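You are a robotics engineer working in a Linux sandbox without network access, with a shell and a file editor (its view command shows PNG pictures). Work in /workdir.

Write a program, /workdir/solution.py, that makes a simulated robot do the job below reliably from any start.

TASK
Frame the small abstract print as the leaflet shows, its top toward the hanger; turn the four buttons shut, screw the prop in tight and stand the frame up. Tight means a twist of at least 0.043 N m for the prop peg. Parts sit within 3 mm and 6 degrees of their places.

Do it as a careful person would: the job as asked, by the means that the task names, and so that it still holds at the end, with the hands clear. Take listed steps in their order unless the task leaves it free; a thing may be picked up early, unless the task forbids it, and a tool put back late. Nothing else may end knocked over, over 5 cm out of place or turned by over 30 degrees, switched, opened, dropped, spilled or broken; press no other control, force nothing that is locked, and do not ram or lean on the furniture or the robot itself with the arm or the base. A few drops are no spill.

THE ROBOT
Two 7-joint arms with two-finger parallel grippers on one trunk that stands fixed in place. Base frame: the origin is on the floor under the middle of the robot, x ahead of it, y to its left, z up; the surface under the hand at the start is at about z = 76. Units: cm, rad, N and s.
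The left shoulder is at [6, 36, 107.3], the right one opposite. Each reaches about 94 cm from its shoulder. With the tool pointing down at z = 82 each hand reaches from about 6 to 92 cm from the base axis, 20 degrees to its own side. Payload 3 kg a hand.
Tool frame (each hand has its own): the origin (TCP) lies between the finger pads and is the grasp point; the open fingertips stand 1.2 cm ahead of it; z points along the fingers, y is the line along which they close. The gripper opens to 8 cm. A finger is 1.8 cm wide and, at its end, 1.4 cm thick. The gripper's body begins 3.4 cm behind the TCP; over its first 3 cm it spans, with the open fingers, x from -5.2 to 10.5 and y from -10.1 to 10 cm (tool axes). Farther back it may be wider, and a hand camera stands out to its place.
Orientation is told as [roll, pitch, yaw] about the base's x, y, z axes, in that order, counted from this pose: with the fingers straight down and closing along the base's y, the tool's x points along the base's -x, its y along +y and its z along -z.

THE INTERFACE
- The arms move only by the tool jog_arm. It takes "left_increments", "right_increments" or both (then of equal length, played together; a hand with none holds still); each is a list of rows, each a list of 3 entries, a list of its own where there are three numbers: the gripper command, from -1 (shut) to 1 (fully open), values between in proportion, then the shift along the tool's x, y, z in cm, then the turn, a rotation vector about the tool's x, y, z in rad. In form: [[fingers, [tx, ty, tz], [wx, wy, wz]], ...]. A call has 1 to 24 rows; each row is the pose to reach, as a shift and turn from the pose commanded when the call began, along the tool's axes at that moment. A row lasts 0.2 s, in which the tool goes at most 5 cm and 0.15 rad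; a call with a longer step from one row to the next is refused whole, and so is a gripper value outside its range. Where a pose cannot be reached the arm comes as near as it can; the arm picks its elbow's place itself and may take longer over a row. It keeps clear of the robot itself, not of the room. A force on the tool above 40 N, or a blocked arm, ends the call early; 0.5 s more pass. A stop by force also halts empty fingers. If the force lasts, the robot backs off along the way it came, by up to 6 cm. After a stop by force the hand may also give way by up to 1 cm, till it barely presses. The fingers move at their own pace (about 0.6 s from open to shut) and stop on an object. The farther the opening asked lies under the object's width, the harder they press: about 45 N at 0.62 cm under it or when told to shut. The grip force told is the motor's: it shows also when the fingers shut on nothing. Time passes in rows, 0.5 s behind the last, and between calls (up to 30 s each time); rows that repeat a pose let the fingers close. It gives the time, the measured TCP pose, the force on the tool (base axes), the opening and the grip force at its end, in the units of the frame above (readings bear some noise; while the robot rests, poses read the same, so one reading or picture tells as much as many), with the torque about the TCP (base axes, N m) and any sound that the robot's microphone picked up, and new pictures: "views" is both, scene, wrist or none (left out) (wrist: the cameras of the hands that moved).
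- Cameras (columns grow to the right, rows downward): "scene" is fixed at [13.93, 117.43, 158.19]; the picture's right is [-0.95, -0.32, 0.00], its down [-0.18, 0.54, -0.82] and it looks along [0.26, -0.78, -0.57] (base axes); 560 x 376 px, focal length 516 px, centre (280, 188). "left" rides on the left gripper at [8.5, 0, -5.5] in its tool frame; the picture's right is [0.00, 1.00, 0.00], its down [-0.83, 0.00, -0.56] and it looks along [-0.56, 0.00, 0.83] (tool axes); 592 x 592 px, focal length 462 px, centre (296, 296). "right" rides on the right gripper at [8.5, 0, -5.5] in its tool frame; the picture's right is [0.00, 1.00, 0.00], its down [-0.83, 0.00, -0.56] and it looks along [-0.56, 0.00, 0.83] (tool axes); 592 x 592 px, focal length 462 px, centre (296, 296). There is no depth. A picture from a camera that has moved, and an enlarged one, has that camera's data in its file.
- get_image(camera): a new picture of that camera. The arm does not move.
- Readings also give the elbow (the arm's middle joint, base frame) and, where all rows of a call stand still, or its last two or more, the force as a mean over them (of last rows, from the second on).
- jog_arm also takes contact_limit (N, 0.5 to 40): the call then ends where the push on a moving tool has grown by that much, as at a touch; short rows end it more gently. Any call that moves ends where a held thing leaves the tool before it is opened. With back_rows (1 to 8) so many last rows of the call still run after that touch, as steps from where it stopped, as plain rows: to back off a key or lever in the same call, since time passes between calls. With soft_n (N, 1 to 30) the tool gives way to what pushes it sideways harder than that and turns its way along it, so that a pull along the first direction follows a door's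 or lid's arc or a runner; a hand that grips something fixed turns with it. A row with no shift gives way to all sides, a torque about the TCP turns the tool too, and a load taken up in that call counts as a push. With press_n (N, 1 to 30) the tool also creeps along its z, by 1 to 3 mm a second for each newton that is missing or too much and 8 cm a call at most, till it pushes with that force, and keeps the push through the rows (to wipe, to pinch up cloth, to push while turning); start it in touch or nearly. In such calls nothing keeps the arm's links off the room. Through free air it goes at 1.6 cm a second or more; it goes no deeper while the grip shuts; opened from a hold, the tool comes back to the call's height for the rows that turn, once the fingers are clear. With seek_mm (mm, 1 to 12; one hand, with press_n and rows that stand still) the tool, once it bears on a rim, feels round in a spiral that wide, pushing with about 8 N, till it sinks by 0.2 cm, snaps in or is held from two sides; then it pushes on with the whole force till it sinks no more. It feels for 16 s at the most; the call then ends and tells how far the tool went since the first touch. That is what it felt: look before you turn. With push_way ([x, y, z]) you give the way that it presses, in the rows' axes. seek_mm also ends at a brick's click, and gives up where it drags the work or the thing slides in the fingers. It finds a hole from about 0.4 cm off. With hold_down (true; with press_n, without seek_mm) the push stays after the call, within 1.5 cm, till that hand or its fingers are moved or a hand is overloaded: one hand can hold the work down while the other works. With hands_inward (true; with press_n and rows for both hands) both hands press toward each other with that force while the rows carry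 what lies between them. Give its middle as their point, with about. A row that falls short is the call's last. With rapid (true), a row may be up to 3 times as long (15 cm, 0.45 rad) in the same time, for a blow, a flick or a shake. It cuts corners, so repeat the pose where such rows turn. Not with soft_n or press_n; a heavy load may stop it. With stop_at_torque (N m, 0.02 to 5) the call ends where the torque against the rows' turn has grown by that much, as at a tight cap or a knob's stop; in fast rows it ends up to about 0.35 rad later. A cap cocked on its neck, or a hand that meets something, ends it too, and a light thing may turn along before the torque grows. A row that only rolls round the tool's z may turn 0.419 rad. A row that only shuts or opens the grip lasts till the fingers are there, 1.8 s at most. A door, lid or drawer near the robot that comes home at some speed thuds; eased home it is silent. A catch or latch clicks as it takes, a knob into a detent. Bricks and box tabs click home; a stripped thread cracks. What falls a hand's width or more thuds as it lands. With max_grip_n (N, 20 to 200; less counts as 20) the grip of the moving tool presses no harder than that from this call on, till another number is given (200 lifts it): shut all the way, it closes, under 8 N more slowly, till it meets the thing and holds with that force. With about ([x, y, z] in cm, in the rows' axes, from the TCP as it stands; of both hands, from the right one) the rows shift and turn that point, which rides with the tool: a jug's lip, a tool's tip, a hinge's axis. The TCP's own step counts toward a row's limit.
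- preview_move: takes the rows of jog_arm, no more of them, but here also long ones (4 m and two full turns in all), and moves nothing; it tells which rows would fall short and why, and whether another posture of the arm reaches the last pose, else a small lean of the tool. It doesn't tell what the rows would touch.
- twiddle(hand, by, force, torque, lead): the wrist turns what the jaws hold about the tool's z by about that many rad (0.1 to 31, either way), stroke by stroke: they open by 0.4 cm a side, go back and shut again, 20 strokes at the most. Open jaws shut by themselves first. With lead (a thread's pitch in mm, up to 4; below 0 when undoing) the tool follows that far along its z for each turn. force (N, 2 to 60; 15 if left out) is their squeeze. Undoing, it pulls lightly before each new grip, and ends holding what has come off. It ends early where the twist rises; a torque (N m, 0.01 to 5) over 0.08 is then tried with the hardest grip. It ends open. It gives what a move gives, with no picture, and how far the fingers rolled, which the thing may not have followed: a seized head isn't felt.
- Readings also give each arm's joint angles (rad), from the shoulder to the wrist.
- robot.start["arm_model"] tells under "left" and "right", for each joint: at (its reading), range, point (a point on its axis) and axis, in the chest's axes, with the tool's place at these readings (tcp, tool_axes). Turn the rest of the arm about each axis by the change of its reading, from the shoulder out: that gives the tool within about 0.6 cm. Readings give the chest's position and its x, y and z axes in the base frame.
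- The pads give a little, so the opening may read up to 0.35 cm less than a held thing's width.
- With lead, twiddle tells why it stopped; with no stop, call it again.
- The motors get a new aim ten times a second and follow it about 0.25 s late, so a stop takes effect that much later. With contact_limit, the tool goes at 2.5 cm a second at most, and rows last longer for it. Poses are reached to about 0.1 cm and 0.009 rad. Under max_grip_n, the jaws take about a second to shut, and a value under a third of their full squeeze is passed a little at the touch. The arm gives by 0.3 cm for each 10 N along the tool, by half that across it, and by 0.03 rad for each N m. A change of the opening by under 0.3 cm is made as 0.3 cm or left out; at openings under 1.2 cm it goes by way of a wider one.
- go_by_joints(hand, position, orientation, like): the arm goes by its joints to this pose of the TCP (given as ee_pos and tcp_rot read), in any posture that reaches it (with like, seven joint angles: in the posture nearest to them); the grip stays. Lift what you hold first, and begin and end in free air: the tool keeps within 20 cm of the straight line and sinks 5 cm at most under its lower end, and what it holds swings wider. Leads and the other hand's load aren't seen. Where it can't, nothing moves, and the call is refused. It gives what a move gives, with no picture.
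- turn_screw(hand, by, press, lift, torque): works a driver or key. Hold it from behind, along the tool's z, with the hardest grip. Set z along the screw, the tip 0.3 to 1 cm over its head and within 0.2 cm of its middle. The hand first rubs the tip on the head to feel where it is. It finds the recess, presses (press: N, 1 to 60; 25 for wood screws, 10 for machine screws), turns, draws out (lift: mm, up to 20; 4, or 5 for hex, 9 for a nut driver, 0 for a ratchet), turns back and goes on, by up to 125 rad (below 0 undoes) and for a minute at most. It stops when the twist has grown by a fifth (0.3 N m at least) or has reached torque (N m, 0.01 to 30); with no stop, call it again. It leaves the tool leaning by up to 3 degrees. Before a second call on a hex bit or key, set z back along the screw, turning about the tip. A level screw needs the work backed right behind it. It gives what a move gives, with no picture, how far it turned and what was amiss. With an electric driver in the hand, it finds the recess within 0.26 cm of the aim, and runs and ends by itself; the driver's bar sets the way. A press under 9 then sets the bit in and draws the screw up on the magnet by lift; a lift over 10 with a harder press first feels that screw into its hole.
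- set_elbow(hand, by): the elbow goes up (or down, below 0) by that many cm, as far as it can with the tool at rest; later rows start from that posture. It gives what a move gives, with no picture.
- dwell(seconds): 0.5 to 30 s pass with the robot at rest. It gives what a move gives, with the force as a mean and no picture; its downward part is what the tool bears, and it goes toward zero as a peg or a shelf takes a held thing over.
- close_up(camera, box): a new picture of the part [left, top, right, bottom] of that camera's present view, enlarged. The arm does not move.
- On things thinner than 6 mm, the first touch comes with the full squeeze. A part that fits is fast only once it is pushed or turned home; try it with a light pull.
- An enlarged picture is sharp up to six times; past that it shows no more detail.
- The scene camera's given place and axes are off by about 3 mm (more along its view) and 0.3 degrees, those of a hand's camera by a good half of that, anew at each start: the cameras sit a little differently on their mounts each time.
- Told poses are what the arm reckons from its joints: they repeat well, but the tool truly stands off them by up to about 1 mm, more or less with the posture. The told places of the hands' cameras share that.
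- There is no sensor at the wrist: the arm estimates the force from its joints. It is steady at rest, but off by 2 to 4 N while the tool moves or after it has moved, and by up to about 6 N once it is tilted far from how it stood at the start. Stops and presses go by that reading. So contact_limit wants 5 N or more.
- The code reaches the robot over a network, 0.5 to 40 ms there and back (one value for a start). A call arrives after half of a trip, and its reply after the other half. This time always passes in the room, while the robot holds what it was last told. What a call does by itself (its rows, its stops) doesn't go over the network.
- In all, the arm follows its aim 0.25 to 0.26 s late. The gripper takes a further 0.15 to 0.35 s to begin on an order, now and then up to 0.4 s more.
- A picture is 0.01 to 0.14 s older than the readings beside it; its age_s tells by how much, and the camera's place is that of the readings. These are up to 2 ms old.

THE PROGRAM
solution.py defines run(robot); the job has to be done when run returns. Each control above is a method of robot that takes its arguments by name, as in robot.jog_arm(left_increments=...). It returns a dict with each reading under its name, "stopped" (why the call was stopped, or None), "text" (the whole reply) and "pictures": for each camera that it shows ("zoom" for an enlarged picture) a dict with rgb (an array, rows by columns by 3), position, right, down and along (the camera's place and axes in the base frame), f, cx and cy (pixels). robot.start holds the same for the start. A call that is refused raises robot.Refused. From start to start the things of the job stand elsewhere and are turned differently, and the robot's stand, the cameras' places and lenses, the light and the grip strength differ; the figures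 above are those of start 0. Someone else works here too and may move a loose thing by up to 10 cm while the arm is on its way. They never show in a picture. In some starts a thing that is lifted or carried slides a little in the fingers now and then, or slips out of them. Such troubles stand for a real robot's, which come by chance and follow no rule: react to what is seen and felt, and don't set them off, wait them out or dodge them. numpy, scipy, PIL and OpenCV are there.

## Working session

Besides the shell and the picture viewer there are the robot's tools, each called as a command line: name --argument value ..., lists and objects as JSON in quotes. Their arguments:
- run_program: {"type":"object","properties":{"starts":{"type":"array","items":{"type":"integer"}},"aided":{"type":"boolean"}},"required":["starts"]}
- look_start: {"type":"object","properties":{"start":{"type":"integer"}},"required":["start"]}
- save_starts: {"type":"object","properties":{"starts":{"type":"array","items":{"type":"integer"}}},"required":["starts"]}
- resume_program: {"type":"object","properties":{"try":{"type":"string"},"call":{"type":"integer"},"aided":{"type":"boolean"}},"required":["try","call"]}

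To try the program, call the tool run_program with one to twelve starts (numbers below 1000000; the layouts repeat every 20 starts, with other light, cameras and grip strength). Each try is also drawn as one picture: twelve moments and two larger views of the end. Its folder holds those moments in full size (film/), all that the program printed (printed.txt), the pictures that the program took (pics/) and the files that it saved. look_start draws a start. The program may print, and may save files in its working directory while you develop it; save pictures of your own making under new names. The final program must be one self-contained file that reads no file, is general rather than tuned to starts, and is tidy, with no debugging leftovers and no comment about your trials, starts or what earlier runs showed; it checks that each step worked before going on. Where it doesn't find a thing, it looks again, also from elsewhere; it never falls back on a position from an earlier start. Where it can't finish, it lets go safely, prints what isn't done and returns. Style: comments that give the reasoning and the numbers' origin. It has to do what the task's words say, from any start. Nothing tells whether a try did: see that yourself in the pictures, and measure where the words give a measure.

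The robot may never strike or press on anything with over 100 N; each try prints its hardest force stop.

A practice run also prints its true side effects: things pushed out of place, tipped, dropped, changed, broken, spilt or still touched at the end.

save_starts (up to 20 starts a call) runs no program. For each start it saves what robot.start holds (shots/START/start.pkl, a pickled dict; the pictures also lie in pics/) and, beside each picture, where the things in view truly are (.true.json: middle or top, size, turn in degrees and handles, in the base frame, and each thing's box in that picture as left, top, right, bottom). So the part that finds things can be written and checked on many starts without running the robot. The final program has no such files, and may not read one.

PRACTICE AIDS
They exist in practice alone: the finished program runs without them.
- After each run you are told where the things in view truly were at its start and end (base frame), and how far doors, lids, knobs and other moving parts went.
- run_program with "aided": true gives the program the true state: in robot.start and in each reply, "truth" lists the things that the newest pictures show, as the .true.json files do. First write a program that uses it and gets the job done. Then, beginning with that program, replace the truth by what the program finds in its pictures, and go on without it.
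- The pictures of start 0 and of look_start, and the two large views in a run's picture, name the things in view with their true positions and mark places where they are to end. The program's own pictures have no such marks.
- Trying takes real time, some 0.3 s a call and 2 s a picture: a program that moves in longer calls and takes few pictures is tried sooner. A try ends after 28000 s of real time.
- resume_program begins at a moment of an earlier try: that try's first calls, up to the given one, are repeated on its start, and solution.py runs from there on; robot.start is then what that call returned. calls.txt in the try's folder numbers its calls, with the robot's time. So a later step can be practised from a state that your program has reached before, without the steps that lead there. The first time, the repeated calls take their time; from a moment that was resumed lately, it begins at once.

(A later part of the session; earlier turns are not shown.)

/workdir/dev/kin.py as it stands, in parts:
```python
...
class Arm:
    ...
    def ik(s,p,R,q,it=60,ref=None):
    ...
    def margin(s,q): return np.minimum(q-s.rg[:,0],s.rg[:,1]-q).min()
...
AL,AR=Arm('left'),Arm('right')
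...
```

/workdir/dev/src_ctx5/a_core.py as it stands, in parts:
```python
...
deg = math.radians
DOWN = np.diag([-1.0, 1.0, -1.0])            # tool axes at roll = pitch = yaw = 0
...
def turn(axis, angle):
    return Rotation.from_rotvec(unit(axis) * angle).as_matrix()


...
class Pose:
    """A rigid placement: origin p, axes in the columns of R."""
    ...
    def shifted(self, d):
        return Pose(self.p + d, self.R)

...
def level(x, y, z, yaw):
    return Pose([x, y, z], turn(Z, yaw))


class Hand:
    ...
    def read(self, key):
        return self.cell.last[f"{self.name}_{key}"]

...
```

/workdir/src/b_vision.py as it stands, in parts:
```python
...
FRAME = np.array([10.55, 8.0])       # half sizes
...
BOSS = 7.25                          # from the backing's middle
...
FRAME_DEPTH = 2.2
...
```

```bash
cd /workdir; cat src/b_vision.py; cat dev/kin.py; cat dev/d30.py; cat dev/ed.py; cat dev/sm.sh; cat dev/pc.py
```

```text
# ---------------------------------------------------------------- the parts
# Sizes were measured in close pictures. A part's x runs along its length toward the picture's
# bottom (away from the hanger), and its origin is the middle of its upper face as it lies.
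TABLE = 76.0
FRAME = np.array([10.55, 8.0])       # half sizes
REBATE = np.array([9.0, 6.45])
PLATE = np.array([8.9, 6.35])        # pane, mount, print and backing alike: 1 mm of play a side
WINDOW = np.array([6.95, 4.62])
THICK = 0.3
BOSS = 7.25                          # from the backing's middle
BOSS_RADIUS, BOSS_HEIGHT = 1.1, 1.0
PEG_RADIUS, PEG_LENGTH = 0.6, 8.3
FRAME_DEPTH = 2.2
ON_RAILS = TABLE + 2.6 + THICK       # upper face of a plate on its rails

# Everything that has to be found is bluer (or, the backing, redder) than what surrounds it, so
# edges are sought in blue minus red, which shadows hardly change.
COOL = np.array([-1.0, 0.0, 1.0])
YELLOW = np.array([0.0, 1.5, -1.5])
BRIGHT = np.ones(3) / 3 ** 0.5
ANY = np.zeros(3)


class View:
    """A hand camera's picture with the camera's place."""

    def __init__(self, picture, mount_error):
        self.rgb = picture["rgb"].astype(np.float32)
        self.f, self.centre = picture["f"], np.array([picture["cx"], picture["cy"]])
        self.told = Pose(picture["position"], np.array([picture[k] for k in ("right", "down", "along")]).T)
        self.camera = self.told * mount_error

    def project(self, points, camera=None):
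        q = (camera or self.camera).inv()(points)
        return self.centre + self.f * q[..., :2] / np.maximum(q[..., 2:], 1e-3)

    def sample(self, pixels):
        """Colours at the pixels; NaN outside the picture."""
        grid = (pixels - 0.5).astype(np.float32).reshape(-1, pixels.shape[-2], 2)
        colours = cv2.remap(self.rgb, grid, None, cv2.INTER_LINEAR, borderValue=[np.nan] * 3)
        return colours.reshape(pixels.shape[:-1] + (3,))

    def colour(self, pose, middle, half):
        """The mean colour of a rectangle on a part's face."""
        ticks = np.linspace(-1, 1, 9)
        spots = np.stack(np.meshgrid(ticks * half[0], ticks * half[1], [0]), -1)[:, :, 0] + middle
        return self.sample(self.project(pose(spots))).mean((0, 1))

    def coolness(self, pose, middle, half):
        colour = self.colour(pose, middle, half)
        return colour @ COOL / colour.sum()


def sides(half):
    """For each side of a rectangle: its middle, its outward normal and half its run."""
    for axis in (0, 1):
        for sign in (1, -1):
            out = np.eye(3)[axis] * sign
            yield out * half[axis], out, np.eye(3)[1 - axis] * half[1 - axis]


def pieces(middle, out, run, tint):
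    """An edge cut into pieces of about 2 cm, less 0.5 cm at each corner: (middle, half run, normal, tint)."""
    length = np.linalg.norm(run) - 0.5
    n = max(2, round(length))
    return [(middle + unit(run) * length * (2 * i + 1 - n) / n, unit(run) * length / n, out, tint) for i in range(n)]


def outline(half, eye, tint, hole=False):
    """The edges of a plate that show against the background from eye: where a side face shows, its far edge."""
    edges = []
    for middle, out, run in sides(half):
        out = -out if hole else out
        face_shows = (eye - middle) @ out > 0
        lower = face_shows == (eye[2] > 0)
        edges += pieces(middle - Z * THICK * lower, out, run, tint)
    return edges


def cool_edges(eye):
    return outline(PLATE, eye, COOL)


def mount_edges(eye):
    return outline(PLATE, eye, BRIGHT) + outline(WINDOW, eye, COOL, hole=True)


def plain_edges(eye):
    return outline(PLATE, eye, ANY)


def backing_edges(eye):
    return [piece for side in sides(PLATE) for piece in pieces(*side, YELLOW)]


def full_frame_edges(eye):
    """The outer edge of the frame's back: lighter than a side face, bluer than the table."""
    return [piece for middle, out, run in sides(FRAME) for piece in pieces(middle, out, run, BRIGHT if (eye - middle) @ out > 0 else COOL)]


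def frame_edges(eye):
    """The same, with the rebate's rim where its wall shows."""
    walls = [(middle, -out, run) for middle, out, run in sides(REBATE) if (eye - middle) @ out < 0]
    return full_frame_edges(eye) + [piece for wall in walls for piece in pieces(*wall, BRIGHT)]


def flank_edges(eye):
    """The front and back edges of the frame's side faces that show."""
    faces = [(middle, run) for middle, out, run in sides(FRAME) if (eye - middle) @ out > 0]
    return [piece for middle, run in faces for z, out in ((0, Z), (-FRAME_DEPTH, -Z)) for piece in pieces(middle + Z * z, out, run, COOL)]


def shank_edges(eye):
    """The two sides of the peg's lower half; its origin is the tip of its thread."""
    across = unit(np.cross(Z, eye))
    return [piece for out in (across, -across) for piece in pieces(out * PEG_RADIUS + Z * 2.8, out, Z * 2.3, -BRIGHT)]


def peg_edges(eye):
    """The sides and the round top of the peg where it sticks out of its block."""
    across, ball = unit(np.cross(Z, eye)), Z * (PEG_LENGTH - PEG_RADIUS)
    up = unit(np.cross(eye - ball, across))
    edges = [piece for out in (across, -across) for piece in pieces(out * PEG_RADIUS + Z * 5.3, out, Z * 2.8, -BRIGHT)]
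    for a in np.linspace(-1, 1, 5):
        out, run = up * math.cos(a) + across * math.sin(a), across * math.cos(a) - up * math.sin(a)
        edges.append((ball + out * PEG_RADIUS, run * 0.08, out, -BRIGHT))
    return edges


def boss_edges(eye):
    """The boss's outline: its top's rim on the far side, its foot on the near one."""
    outs = [turn(Z, a) @ X for a in np.arange(16) * math.pi / 8]
    return [(out * BOSS_RADIUS - Z * BOSS_HEIGHT * (out @ eye > 0), np.cross(Z, out) * 0.12, out, -BRIGHT) for out in outs]


# flank: how far a side face may seem to stick out; turn: how far round the search goes.
Part = namedtuple("Part", "name edges half tint flank turn")
THE_FRAME = Part("frame", frame_edges, FRAME, COOL, 1.2, deg(90))
THE_FULL_FRAME = THE_FRAME._replace(edges=full_frame_edges)
THE_PANE = Part("pane", cool_edges, PLATE, COOL, 0, deg(30))
THE_MOUNT = Part("window mount", mount_edges, PLATE, COOL, 0, deg(30))
THE_PRINT = Part("print", cool_edges, PLATE, COOL, 0, deg(30))
THE_BACKING = Part("backing", plain_edges, PLATE, YELLOW, 0, deg(30))


class Edges:
    """A part's edges as one view should show them, and the picture's answer across each piece."""

    STEP = 0.5   # px between samples across an edge

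    def __init__(self, view, model, pose, reach):
        self.view = view
        middle, run, out, tint = map(np.array, zip(*model(pose.inv()(view.camera.p))))
        self.points, self.out = middle, out
        spots = view.project(pose(middle[:, None] + run[:, None] * np.linspace(-0.9, 0.9, 14)[:, None]))
        self.pixels = view.project(pose(middle))
        way = spots[:, -1] - spots[:, 0]
        normal = way[:, ::-1] * [1, -1] / np.linalg.norm(way, axis=1, keepdims=True)
        self.normal = normal * np.sign(np.sum(normal * (view.project(pose(middle + out * 0.1)) - self.pixels), 1))[:, None]
        self.offsets = np.arange(-reach, reach + 0.01, self.STEP)
        across = np.arange(-reach - 1, reach + 1.01, self.STEP)
        profile = view.sample(spots[:, :, None] + self.normal[:, None, None] * across[:, None]).mean(1)
        inside, outside = profile[:, :-4], profile[:, 4:]
        step = (inside - outside) / (np.nan_to_num(profile).mean((1, 2))[:, None, None] + 20)
        self.answer = np.nan_to_num(np.where(tint.any(1)[:, None], np.maximum(np.sum(step * tint[:, None], 2), 0), np.linalg.norm(step, axis=2)))

    def shift(self, pose, camera=None):
        """How far each piece has moved across itself, in px, with the part at this pose."""
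        return np.sum((self.view.project(pose(self.points), camera) - self.pixels) * self.normal, 1)

    def peaks(self):
        """Where each piece's strongest answer lies, and a weight that is 0 if there is no clear edge."""
        rows, k = np.arange(len(self.answer)), np.argmax(self.answer[:, 1:-1], 1) + 1
        a, b, c = (self.answer[rows, k + i] for i in (-1, 0, 1))
        clear = (b >= a) & (b >= c) & (b > 0.025)    # grain gives about 0.01
        where = self.offsets[k] + self.STEP * (a - c) / np.minimum(2 * (a - 2 * b + c), -1e-9)
        return np.where(clear, where, 0), clear * np.minimum(b / 0.08, 1)


def in_plane(x, y, yaw):
    return nudge(np.array([x, y, 0, 0, 0, yaw]))


def sweep(view, model, pose, shift, angle):
    """The best pose on a grid of shifts and turns in the part's own plane."""
    scale = view.f / np.linalg.norm(view.camera.p - pose.p)
    edges = Edges(view, model, pose, math.ceil(scale * (shift + 10 * angle)) + 2)
    slope = np.array([edges.shift(pose * in_plane(*d)) for d in np.eye(3) * 0.01]) / 0.01
    s, a = np.linspace(-shift, shift, 31), np.linspace(-angle, angle, 25)
    grid = np.stack(np.meshgrid(s, s, a), -1).reshape(-1, 3)
    index = np.clip(np.rint((grid @ slope - edges.offsets[0]) / edges.STEP).astype(int), 0, len(edges.offsets) - 1)
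    # The root keeps one strong edge from outvoting several faint ones.
    score = np.sqrt(edges.answer)[np.arange(len(edges.answer)), index].sum(1)
    return pose * in_plane(*grid[np.argmax(score)])


GRAIN = 0.3   # px: so well a clear piece of edge is found
SWELL = 0.5   # px: by about so much a camera's blur shifts all of a part's edges outward or inward
FLAT = np.array([5, 5, 1e-3, 1e-5, 1e-5, 1])    # spreads for a part known to lie flat at its height
LOOSE = np.array([5, 5, 0.3, 0.005, 0.005, 1])  # the same, seen by a camera whose place is less sure


def fit(view, model, pose, shift=1.0, angle=deg(4), spread=FLAT):
    """Fit the model's edges to the picture, from within shift and angle of the pose.

    spread is how far the part may be off in each of its six freedoms. Returns the pose and, for
    each side, the share of its pieces that lie on an edge in the picture.
    """
    while shift > 0.25:
        pose = sweep(view, model, pose, shift, angle)
        shift, angle = shift / 3, angle / 3
    v = np.zeros(7)
    for reach in (3, 2.5, 2.5):
        edges = Edges(view, model, pose * nudge(v[:6] * spread), reach)
        where, weight = edges.peaks()

        def misfit(v):
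            return edges.shift(pose * nudge(v[:6] * spread)) + v[6] * SWELL - where
        v = least_squares(lambda v: np.r_[misfit(v) * weight / GRAIN, v], v, loss="soft_l1").x
    hit = (weight > 0) & (np.abs(misfit(v)) < 1)
    side = np.argmax(edges.out @ np.array([X, -X, Y, -Y]).T, 1)
    return pose * nudge(v[:6] * spread), np.array([hit[side == k].mean() for k in np.unique(side)])


def fit_loosely(view, model, pose):
    """A fit for a camera that is not yet calibrated: things may seem 1 cm nearer or farther than they are."""
    return max((fit(view, model, pose.shifted(Z * dz), spread=LOOSE) for dz in (0, 0.6, -0.6)), key=lambda found: found[1].sum())


def sound(hits):
    """A true fit has nearly all pieces on edges, but one side may be hidden; a false one has under half."""
    return np.sort(hits)[1:].mean() >= 0.75 and np.sort(hits)[1] >= 0.55


def search(view, part, around, reach):
    """The part's rough pose within reach of `around`: where each half of each side differs from what lies outside it."""
    cell, margin = 0.25, 56
    n = round(reach / cell)
    ticks = np.arange(-n - margin, n + margin + 1) * cell
    grid = np.stack(np.meshgrid(ticks, ticks, [0], indexing="ij"), -1)[:, :, 0]
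    best = (-np.inf, around)
    for yaw in np.arange(-part.turn, part.turn + 0.01, deg(3)):
        pose = around * in_plane(0, 0, yaw)
        colours = view.sample(view.project(pose(grid)))
        shade = np.nan_to_num(colours @ part.tint / (colours.sum(2) + 30)).astype(np.float32)
        steps = []
        for middle, out, run in sides(part.half):
            mean = cv2.blur(shade, np.rint(np.abs(out * 0.75 + run * 0.8) / cell).astype(int)[1::-1].tolist())
            for at in (middle - run / 2, middle + run / 2):
                (a, b, _), (c, d, _) = (np.rint((at + out * w) / cell).astype(int) + margin for w in (-0.6, part.flank + 0.6))
                steps.append(mean[a:a + 2 * n + 1, b:b + 2 * n + 1] - mean[c:c + 2 * n + 1, d:d + 2 * n + 1])
        score = np.sqrt(np.maximum(steps, 0)).mean(0) + np.sqrt(np.maximum(np.min(steps, 0), 0))
        i, j = np.unravel_index(np.argmax(score), score.shape)
        if score[i, j] > best[0]:
            best = score[i, j], pose * in_plane((i - n) * cell, (j - n) * cell, 0)
    return best[1]


def find_peg(view, around, reach):
    """The peg's pose within reach of `around`, and the share of its edges that show.

    It is first sought as a line that is darker than what lies to both sides of it and beyond its top.
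    """
    ticks = np.arange(-reach, reach + 0.01, 0.2)
    axes = around + np.stack(np.meshgrid(ticks, ticks, np.linspace(2.8, 8, 9)), -1).reshape(-1, 9, 3)
    across = unit(np.cross(Z, view.camera.p - around))
    onward = unit(np.cross(view.camera.p - around, across))
    left, middle, right, beyond = (view.sample(view.project(axes + d)).sum(2) + 30 for d in (-across, 0, across, onward * 0.8))
    darker = np.nan_to_num(1 - np.c_[middle / np.minimum(left, right), np.repeat(middle[:, -1:] / beyond[:, -1:], 3, 1)])
    waist = axes[np.argmax(np.sqrt(np.maximum(darker, 0)).mean(1)), 4]
    # It stands loosely in its hole and may lean by 5 degrees.
    guesses = [Pose(waist, turn(Y, deg(lean))) * Pose(Z * (around[2] - waist[2])) for lean in (0, -4, 4)]
    fits = [fit(view, peg_edges, guess, 0.5, 0, np.array([5, 5, 1e-3, 0.03, 0.05, 1e-5])) for guess in guesses]
    return max(((pose, hits.mean()) for pose, hits in fits), key=lambda found: found[1])


def best_supported(view, model, poses):
    """Of the poses, the one whose edges show best, and the share of its pieces that do."""
    shares = [np.mean(weight * (1 - np.abs(where) / 12)) for where, weight in (Edges(view, model, pose, 4).peaks() for pose in poses)]
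    return poses[np.argmax(shares)], max(shares)


def calibrate(views, frame):
    """How the camera sits on its mount, from views of the frame all round. Returns that and the frame's pose."""
    seen = [Edges(view, frame_edges, fit_loosely(view, frame_edges, frame)[0], 2) for view in views]
    peaks = [edges.peaks() for edges in seen]
    # The mount is told to about 1.5 mm (more along the view) and 0.2 degrees, each pose of the arm to about 0.3 mm.
    spread = np.r_[0.15, 0.15, 0.35, [deg(0.2)] * 3]

    def misfit(v):
        mount, pose = nudge(v[:6] * spread), frame * in_plane(*v[6:9])
        parts = [v[:6], v[9:]]
        for edges, (where, weight), arm in zip(seen, peaks, v[10:].reshape(-1, 6) * np.repeat([0.03, deg(0.03)], 3)):
            parts.append((edges.shift(pose, edges.view.told * mount * nudge(arm)) + v[9] * SWELL - where) * weight / GRAIN)
        return np.concatenate(parts)

    v = least_squares(misfit, np.zeros(10 + 6 * len(views)), loss="soft_l1").x
    return nudge(v[:6] * spread), frame * in_plane(*v[6:9])
import pickle, numpy as np, math
from scipy.spatial.transform import Rotation as Rot
exec(open('/workdir/dev/base.py').read())
S0=pickle.load(open('/workdir/shots/0/start.pkl','rb'))
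def rodr(a,t):
    K=np.array([[0,-a[2],a[1]],[a[2],0,-a[0]],[-a[1],a[0],0]]); return np.eye(3)+math.sin(t)*K+(1-math.cos(t))*K@K
class Arm:
    def __init__(s,h,S=S0):
        m=S['arm_model'][h]; s.at=np.array(m['at']); s.rg=np.array(m['range']); s.pt=np.array(m['point'])+S['chest position']
        s.ax=np.array(m['axis']); s.ax/=np.linalg.norm(s.ax,axis=1)[:,None]; s.tcp=np.array(m['tcp'])+S['chest position']; s.R=np.array(m['tool_axes']).T
    def fk(s,q):
        R=np.eye(3); t=np.zeros(3); P=[];A=[]
        for i in range(7):
            p=R@s.pt[i]+t; a=R@s.ax[i]; P.append(p);A.append(a)
            Q=rodr(a,q[i]-s.at[i]); R=Q@R; t=Q@(t-p)+p
        return R@s.tcp+t, R@s.R, np.array(P), np.array(A)
    def ik(s,p,R,q,it=60,ref=None):
        q=np.array(q,float)
        for _ in range(it):
            p1,R1,P,A=s.fk(q)
            e=np.r_[(p-p1)/30, Rot.from_matrix(R@R1.T).as_rotvec()]
            if np.linalg.norm(e)<1e-3 and ref is None: break
            J=np.vstack([np.cross(A,p1-P).T/30, A.T])
            Ji=J.T@np.linalg.inv(J@J.T+1e-3*np.eye(6))
            dq=Ji@e
            if ref is not None: dq+= (np.eye(7)-Ji@J)@(ref-q)*0.2
            n=np.abs(dq).max(); q=np.clip(q+dq*min(1,0.4/max(n,1e-9)),s.rg[:,0],s.rg[:,1])
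        p1,R1,_,_=s.fk(q)
        return q, np.linalg.norm(p-p1)+30*np.linalg.norm(Rot.from_matrix(R@R1.T).as_rotvec())
    def margin(s,q): return np.minimum(q-s.rg[:,0],s.rg[:,1]-q).min()
    def best(s,p,R,n=12,seed=0):
        rng=np.random.default_rng(seed); out=[]
        for k in range(n):
            q0=np.array([rng.uniform(-1,1),rng.uniform(-.3,.8),rng.uniform(-1,1),2,rng.uniform(-1,1),1,rng.uniform(-3.4,1.9)])
            q,e=s.ik(p,R,q0)
            if e<0.2: out.append((s.margin(q),q))
        return sorted(out,key=lambda a:-a[0])
AL,AR=Arm('left'),Arm('right')
L=pickle.load(open('/workdir/dev/layouts.pkl','rb'))


def run(robot):
    try:
        j=Job(robot); j.laid=4
        j.frame=j.find(j.left,THE_FULL_FRAME,level(50,5,78.2,0),22)
        j.frame=level(*j.frame.p,wrap(j.frame.yaw,math.pi)); j.bench=j.frame.p[:2].copy()
        j.stand_up()
    except Exception: print(traceback.format_exc()[-900:])
    print(' '.join(NOTE))
def sub(f,a,b,n=1):
    f='/workdir/'+f; s=open(f).read(); assert s.count(a)>=1,(f,a); assert n!=1 or s.count(a)==1,('many',a); open(f,'w').write(s.replace(a,b))
def between(f,a,b,new):
    f='/workdir/'+f; s=open(f).read(); i=s.index(a); j=s.index(b,i+1); open(f,'w').write(s[:i]+new+s[j:])
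A,B,C='src/a_core.py','src/b_vision.py','src/c_steps.py'
#!/bin/sh
# usage: sm.sh run  -> compact log
grep -vE ' pic |fit |sup ' /workdir/runs/$1/log.txt | sed 's/  */ /g' | cut -c1-${2:-150}
import sys,glob,subprocess
# usage: pc.py cols scale run:call run:call ...
def pics(run): return [f for f in sorted(glob.glob(f'/workdir/runs/{run}/pics/*.png')) if not f.split('/')[-1].startswith('000')]
def bycall(run):
    calls=[int(l.split()[0]) for l in open(f'/workdir/runs/{run}/log.txt') if ' pic ' in l[:9]]
    return dict(zip(calls,pics(run)))
fs=[bycall(a.split(':')[0])[int(a.split(':')[1])] for a in sys.argv[3:]]
subprocess.run(['python3','/workdir/dev/mont.py','/tmp/m.png',sys.argv[1],'0',sys.argv[2]]+fs)
```

```bash
cd /workdir; cat dev/base.py | head -20; cat > dev/k30.py <<'E'
exec(open('/workdir/dev/kin.py').read())
exec(open('/workdir/src/a_core.py').read()); exec(open('/workdir/src/b_vision.py').read())
np.set_printoptions(precision=2,suppress=True,linewidth=200)
def resting(foot,pitch,roll):
    R=turn(Y,pitch)@turn(X,-roll)
    return foot*Pose(Z*FRAME_DEPTH*max(-math.cos(pitch),0),R)*Pose([-FRAME[0],-FRAME[1],FRAME_DEPTH])
def track(arm,poses,q):
    out=[];worst=0;m=9
    for p in poses:
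        q,e=arm.ik(p.p,p.R,q); worst=max(worst,e); m=min(m,arm.margin(q)); out.append(q)
    return worst,m,out
for fx,fy in [(35,0),(35,10),(35,19),(42,0),(42,19),(50,0),(50,19),(57,5),(57,19),(62,0),(62,10)]:
    fr=level(fx,fy,78.2,0); foot=level(*fr([FRAME[0],FRAME[1],0])[:2],76,0)
    print('frame',fx,fy)
    for lean in (0,20,35):
        on=Pose([BOSS,0,6.8],turn(Y,-deg(lean))@DOWN)
        ps=[resting(foot,0,deg(a))*on for a in range(0,41,5)]
        w,m,qs=track(AL,ps,[-0.5,-0.6,0,2.3,0,1.6,0])
        print('  L lean',lean,'err %.2f m %.2f'%(w,m),qs[0],qs[-1])
    for gx,sl in ((-8.5,0),(-8.5,20),(-2.5,0)):
        on=Pose([gx,0.6-FRAME[1],-1.1],turn(Z,-deg(sl))@np.array([-X,Z,Y]).T)
        ps=[resting(foot,deg(t),deg(40*max(0,1-t/60)))*on for t in range(0,109,6)]
        ps=[ps[0].shifted(-ps[0].R[:,2]*8)]+ps
        w,m,qs=track(AR,ps,[0,-0.6,0,2.3,0,1.6,0])
        print('  R',gx,sl,'err %.2f m %.2f'%(w,m),qs[0],qs[1],qs[-1])
E
python3 dev/k30.py
```

```text
import math, time, json, pickle
import numpy as np, cv2
from scipy.spatial.transform import Rotation as Rot
R0 = np.diag([-1.0, 1.0, -1.0])
def rpy2R(rpy): return Rot.from_euler('xyz', rpy).as_matrix() @ R0
def R2rpy(R): return Rot.from_matrix(R @ R0).as_euler('xyz')
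def rot(axis, a):
    axis = np.asarray(axis, float); return Rot.from_rotvec(axis/np.linalg.norm(axis)*a).as_matrix()
X,Y,Z = np.eye(3)
D = math.radians
class Bot:
    def __init__(s, robot):
        s.r = robot; s.last = robot.start; s.grip = {h: robot.start[h+'_opening']/4-1 for h in ('left','right')}; s.n=0
    def pose(s, h): return np.array(s.last[h+'_ee_pos'], float), rpy2R(s.last[h+'_tcp_rot'])
    def call(s, name, **k):
        o = getattr(s.r, name)(**k)
        if 'left_ee_pos' in o: s.last = o
        if o.get('stopped'): print('STOPPED', name, o['stopped'])
        return o
    def rows(s, h, p, R, step=4.0, astep=0.13, n=None):
frame 35 0
  L lean 0 err 0.01 m 0.31 [ 0.02  0.38  0.72  2.34 -0.48  0.56  1.12] [-0.96  0.72  1.3   2.73 -0.2   0.02  0.41]
  L lean 20 err 11.29 m 0.00 [-1.4  -0.41  2.29  2.51  0.13  0.15  0.84] [-2.55 -0.32  2.86  2.76 -0.8  -0.58  1.34]
  L lean 35 err 22.54 m 0.00 [-1.12 -0.65  2.13  2.57  0.31 -0.06  0.88] [-2.3  -0.35  2.86  2.9  -0.2  -0.58  1.06]
  R -8.5 0 err 0.01 m 0.02 [ 0.89 -0.41 -0.1   3.02  1.85  0.56 -0.91] [ 0.94 -0.05 -0.03  2.82  2.2   0.61 -1.19] [ 0.53  0.41 -0.36  2.32  1.81  1.61  0.77]
  R -8.5 20 err 3.04 m 0.00 [ 0.57 -0.52  0.62  3.04  2.73  0.47 -1.24] [ 0.14 -0.09  0.89  2.85  2.86  0.58 -1.67] [-0.07  0.29  0.33  2.28  1.44  1.14  0.96]
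  R -2.5 0 err 0.03 m 0.15 [ 0.8  -0.26 -0.17  2.88  1.69  0.63 -0.9 ] [ 0.89  0.04 -0.11  2.72  2.01  0.65 -1.11] [ 0.44  0.52 -0.26  2.32  1.82  1.62  0.65]
frame 35 10
  L lean 0 err 0.03 m 0.34 [-0.12  0.19  0.69  2.57 -0.29  0.44  0.83] [-0.83 -0.03  1.15  2.7   1.34  0.71 -0.86]
  L lean 20 err 12.70 m 0.00 [-1.41 -0.28  2.12  2.74 -0.08 -0.    0.84] [-2.86 -0.3   2.86  2.82 -1.11 -0.58  1.28]
  L lean 35 err 27.35 m 0.00 [-1.23 -0.52  2.13  2.79  0.3  -0.29  0.74] [-2.76 -0.3   2.86  3.03 -0.55 -0.58  0.94]
  R -8.5 0 err 0.01 m 0.27 [ 0.78 -0.15  0.25  2.77  2.11  0.51 -0.95] [ 0.77  0.15  0.31  2.55  2.34  0.48 -1.2 ] [0.31 0.44 0.09 2.21 1.91 1.36 0.76]
  R -8.5 20 err 0.02 m 0.03 [-0.03 -0.63  1.44  2.81  2.73  0.52 -0.85] [-0.54 -0.63  1.87  2.6   2.83  0.59 -0.96] [-1.75 -0.62  2.11  2.19  1.93  1.52  1.07]
  R -2.5 0 err 0.04 m 0.37 [ 0.75 -0.06  0.13  2.67  1.93  0.56 -0.9 ] [ 0.78  0.21  0.18  2.47  2.14  0.51 -1.08] [0.32 0.56 0.09 2.21 1.93 1.39 0.65]
frame 35 19
  L lean 0 err 0.03 m 0.27 [-0.17  0.05  0.59  2.73 -0.08  0.37  0.5 ] [-0.34 -0.05  0.39  2.74  1.14  0.81 -0.92]
  L lean 20 err 16.28 m 0.00 [-1.41 -0.2   1.96  2.89  0.05 -0.12  0.54] [-2.86 -0.34  2.64  2.76 -1.43 -0.58  1.3 ]
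  L lean 35 err 11.26 m 0.00 [ 0.6   0.28  0.18  2.88  0.81 -0.58 -0.04] [-1.42  0.82  1.21  3.04 -0.13 -0.58 -0.16]
  R -8.5 0 err 0.03 m 0.43 [ 0.69  0.06  0.46  2.5   2.22  0.38 -0.99] [ 0.72  0.36  0.46  2.26  2.43  0.31 -1.27] [0.11 0.59 0.49 2.04 1.92 1.09 0.72]
  R -8.5 20 err 0.00 m 0.06 [-0.36 -0.58  1.74  2.53  2.77  0.4  -0.89] [-0.73 -0.72  2.06  2.31  2.81  0.45 -0.87] [-1.77 -0.65  2.27  2.03  2.01  1.36  1.15]
  R -2.5 0 err 0.04 m 0.61 [ 0.69  0.13  0.33  2.43  2.02  0.42 -0.89] [ 0.74  0.39  0.35  2.21  2.18  0.35 -1.07] [0.2  0.68 0.4  2.05 1.97 1.15 0.62]
frame 42 0
  L lean 0 err 0.00 m 0.51 [ 0.06  0.48  0.63  2.16 -0.48  0.64  1.02] [-0.87  0.76  1.22  2.52 -0.14  0.15  0.32]
  L lean 20 err 0.04 m 0.00 [ 0.05  0.45  0.62  2.24 -1.16  0.49  1.62] [-0.93  1.01  1.17  2.37 -2.15  0.21  2.08]
  L lean 35 err 17.34 m 0.00 [-1.4  -0.66  2.22  2.43  0.09 -0.07  0.93] [-2.46 -0.43  2.86  2.69 -0.37 -0.58  1.12]
  R -8.5 0 err 0.04 m 0.18 [ 0.78 -0.23 -0.17  2.86  1.67  0.65 -0.89] [ 0.86  0.06 -0.11  2.7   1.98  0.66 -1.09] [ 0.44  0.54 -0.3   2.09  1.8   1.61  0.87]
  R -8.5 20 err 0.01 m 0.09 [ 0.42 -0.33  0.45  2.95  2.49  0.53 -1.32] [ 0.26  0.05  0.57  2.71  2.71  0.55 -1.68] [-0.03  0.44  0.26  2.05  1.36  1.16  1.05]
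  R -2.5 0 err 0.02 m 0.33 [ 0.65 -0.09 -0.15  2.71  1.56  0.72 -0.86] [ 0.73  0.15 -0.08  2.57  1.82  0.69 -1.02] [ 0.3   0.63 -0.15  2.09  1.77  1.57  0.75]
frame 42 19
  L lean 0 err 0.01 m 0.45 [-0.19  0.21  0.53  2.51 -0.25  0.46  0.55] [-0.86  0.17  0.89  2.54  0.95  0.72 -0.78]
  L lean 20 err 0.04 m 0.11 [-0.38  0.24  0.6   2.55 -1.37  0.21  1.52] [-0.91  0.52  0.63  2.48 -1.76 -0.47  1.57]
  L lean 35 err 4.55 m 0.00 [ 0.34  0.36  0.32  2.68  0.86 -0.58 -0.28] [-1.22  0.71  1.05  2.87 -0.37 -0.58  0.16]
  R -8.5 0 err 0.03 m 0.62 [ 0.69  0.14  0.32  2.42  1.98  0.43 -0.87] [ 0.74  0.4   0.34  2.19  2.14  0.35 -1.05] [0.23 0.68 0.33 1.83 1.86 1.13 0.86]
  R -8.5 20 err 5.39 m 0.00 [ 1.04  0.13  0.05  2.4   2.86  0.31 -1.78] [ 1.6   0.43 -0.48  2.19  2.86  0.37 -1.44] [ 0.83  0.63 -0.35  1.78  1.77  1.18  1.17]
  R -2.5 0 err 0.04 m 0.72 [ 0.61  0.22  0.29  2.32  1.8   0.47 -0.78] [ 0.67  0.46  0.32  2.11  1.92  0.38 -0.9 ] [0.2  0.79 0.36 1.83 1.86 1.13 0.74]
frame 50 0
  L lean 0 err 0.00 m 0.77 [ 0.07  0.63  0.57  1.9  -0.48  0.75  0.92] [-0.74  0.83  1.12  2.27 -0.13  0.3   0.27]
  L lean 20 err 0.01 m 0.30 [ 0.21  0.53  0.4   2.05 -0.96  0.46  1.38] [-0.44  0.65  0.69  2.32 -0.98 -0.28  1.2 ]
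  L lean 35 err 11.99 m 0.00 [-1.7  -0.69  2.37  2.22  0.03 -0.03  0.86] [-2.58 -0.53  2.86  2.42 -0.56 -0.58  1.24]
  R -8.5 0 err 0.00 m 0.38 [ 0.61 -0.04 -0.13  2.66  1.53  0.75 -0.85] [ 0.68  0.18 -0.06  2.52  1.77  0.7  -0.99] [ 0.27  0.69 -0.15  1.79  1.75  1.56  0.98]
  R -8.5 20 err 0.01 m 0.28 [ 0.83 -0.13 -0.19  2.75  2.3   0.49 -1.39] [ 0.85  0.16 -0.14  2.56  2.46  0.56 -1.49] [ 0.42  0.64 -0.29  1.74  1.5   1.41  1.14]
  R -2.5 0 err 0.03 m 0.55 [ 0.49  0.09 -0.09  2.49  1.45  0.8  -0.81] [ 0.56  0.28 -0.02  2.37  1.64  0.72 -0.91] [ 0.17  0.77 -0.03  1.81  1.71  1.51  0.88]
frame 50 19
  L lean 0 err 0.00 m 0.69 [-0.15  0.38  0.45  2.25 -0.31  0.57  0.53] [-0.98  0.5   1.    2.33  0.5   0.61 -0.45]
  L lean 20 err 0.03 m 0.49 [ 0.35  0.32 -0.1   2.42 -0.68  0.09  0.93] [-1.28  0.85  1.17  2.54 -0.43  0.02  0.21]
  L lean 35 err 0.01 m 0.08 [ 0.28  0.46  0.29  2.42  1.   -0.5  -0.55] [-1.11  0.78  1.03  2.64 -0.33 -0.44  0.16]
  R -8.5 0 err 0.02 m 0.76 [ 0.58  0.25  0.29  2.28  1.74  0.48 -0.75] [ 0.65  0.48  0.32  2.08  1.85  0.39 -0.86] [0.23 0.86 0.3  1.52 1.74 1.12 1.01]
  R -8.5 20 err 0.04 m 0.04 [ 0.75  0.23  0.22  2.26  2.75  0.27 -1.61] [ 0.79  0.48  0.19  2.02  2.83  0.27 -1.72] [0.12 0.86 0.5  1.47 1.21 0.86 1.34]
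  R -2.5 0 err 0.04 m 0.78 [ 0.5   0.34  0.29  2.16  1.57  0.51 -0.65] [ 0.57  0.56  0.32  1.96  1.64  0.41 -0.72] [0.18 0.95 0.37 1.54 1.72 1.1  0.91]
frame 57 5
  L lean 0 err 0.00 m 0.88 [ 0.04  0.69  0.5   1.76 -0.44  0.8   0.76] [-0.71  0.84  1.03  2.06  0.    0.48  0.09]
  L lean 20 err 0.01 m 0.54 [ 0.15  0.59  0.34  1.95 -0.86  0.43  1.16] [-0.73  0.87  0.95  2.21 -0.66 -0.04  0.67]
  L lean 35 err 0.16 m 0.00 [ 0.49  0.56 -0.06  1.97 -1.36  0.22  1.74] [-0.89  1.16  1.14  2.04 -2.32  0.24  2.08]
  R -8.5 0 err 0.02 m 0.64 [ 0.48  0.16  0.02  2.4   1.5   0.74 -0.76] [ 0.54  0.35  0.08  2.26  1.65  0.65 -0.86] [0.17 0.89 0.05 1.43 1.68 1.4  1.12]
  R -8.5 20 err 0.04 m 0.51 [ 0.73  0.08 -0.07  2.5   2.22  0.48 -1.29] [ 0.75  0.33 -0.05  2.28  2.35  0.49 -1.37] [ 0.3   0.85 -0.1   1.36  1.43  1.33  1.31]
  R -2.5 0 err 0.04 m 0.76 [ 0.38  0.28  0.06  2.23  1.39  0.77 -0.69] [ 0.44  0.46  0.12  2.1   1.5   0.67 -0.76] [0.1  0.97 0.14 1.46 1.63 1.36 1.02]
frame 57 19
  L lean 0 err 0.00 m 0.94 [-0.12  0.53  0.41  1.99 -0.33  0.68  0.5 ] [-0.85  0.67  0.91  2.08  0.3   0.67 -0.29]
  L lean 20 err 0.02 m 0.64 [ 0.11  0.45  0.12  2.19 -0.67  0.2   0.84] [-1.12  0.9   1.11  2.32 -0.3   0.12  0.12]
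  L lean 35 err 0.03 m 0.00 [ 0.48  0.51 -0.33  2.05 -1.83 -0.02  2.08] [-1.05  1.    0.99  2.02 -2.34 -0.08  2.07]
  R -8.5 0 err 0.02 m 0.66 [ 0.48  0.36  0.29  2.13  1.54  0.51 -0.63] [ 0.56  0.57  0.32  1.94  1.6   0.41 -0.69] [0.23 1.07 0.3  1.16 1.6  1.11 1.19]
  R -8.5 20 err 0.01 m 0.35 [ 0.74  0.32  0.15  2.13  2.46  0.27 -1.38] [ 0.79  0.57  0.13  1.88  2.51  0.24 -1.43] [0.28 1.04 0.27 1.07 1.2  1.04 1.49]
  R -2.5 0 err 0.04 m 0.59 [ 0.41  0.46  0.3   1.98  1.37  0.54 -0.53] [ 0.49  0.67  0.33  1.8   1.39  0.44 -0.55] [0.19 1.14 0.38 1.19 1.56 1.08 1.09]
frame 62 0
  L lean 0 err 0.01 m 0.77 [ 0.15  0.89  0.5   1.4  -0.47  0.97  0.76] [-0.52  0.96  0.97  1.81 -0.1   0.54  0.21]
  L lean 20 err 0.01 m 0.61 [ 0.2   0.76  0.37  1.66 -0.8   0.56  1.09] [-0.53  0.94  0.9   1.99 -0.6   0.04  0.67]
  L lean 35 err 0.03 m 0.00 [ 0.38  0.72  0.14  1.73 -1.22  0.37  1.55] [-0.64  1.13  1.02  1.81 -2.19  0.17  2.08]
  R -8.5 0 err 0.02 m 0.69 [ 0.38  0.21 -0.04  2.31  1.36  0.84 -0.75] [ 0.44  0.39  0.03  2.21  1.51  0.74 -0.82] [0.1  1.03 0.03 1.19 1.62 1.47 1.23]
  R -8.5 20 err 0.03 m 0.57 [ 0.63  0.11 -0.15  2.47  2.    0.57 -1.19] [ 0.67  0.35 -0.11  2.27  2.15  0.56 -1.27] [ 0.24  1.02 -0.17  1.08  1.42  1.45  1.4 ]
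  R -2.5 0 err 0.03 m 0.64 [ 0.29  0.34  0.01  2.12  1.27  0.87 -0.68] [ 0.35  0.5   0.08  2.03  1.38  0.76 -0.72] [0.05 1.09 0.12 1.23 1.56 1.43 1.14]
frame 62 10
  L lean 0 err 0.01 m 0.87 [ 0.01  0.74  0.45  1.65 -0.4   0.84  0.62] [-0.68  0.86  0.93  1.88  0.07  0.62 -0.02]
  L lean 20 err 0.00 m 0.67 [ 0.11  0.63  0.27  1.88 -0.73  0.4   0.96] [-0.8   0.95  1.01  2.1  -0.42  0.1   0.36]
  L lean 35 err 0.01 m 0.01 [ 0.71  0.65 -0.41  1.96 -0.86  0.    1.3 ] [-0.07  0.7   0.1   2.   -1.1  -0.57  1.43]
  R -8.5 0 err 0.02 m 0.60 [ 0.41  0.31  0.14  2.18  1.43  0.69 -0.66] [ 0.47  0.51  0.19  2.03  1.52  0.59 -0.72] [0.17 1.12 0.17 1.04 1.58 1.28 1.28]
  R -8.5 20 err 0.03 m 0.56 [ 0.62  0.25  0.07  2.27  2.17  0.41 -1.21] [ 0.66  0.48  0.08  2.04  2.26  0.38 -1.28] [0.26 1.12 0.04 0.91 1.3  1.27 1.52]
  R -2.5 0 err 0.04 m 0.54 [ 0.33  0.44  0.17  2.    1.29  0.72 -0.57] [ 0.4   0.62  0.21  1.86  1.35  0.61 -0.6 ] [0.13 1.18 0.25 1.08 1.53 1.25 1.18]
```

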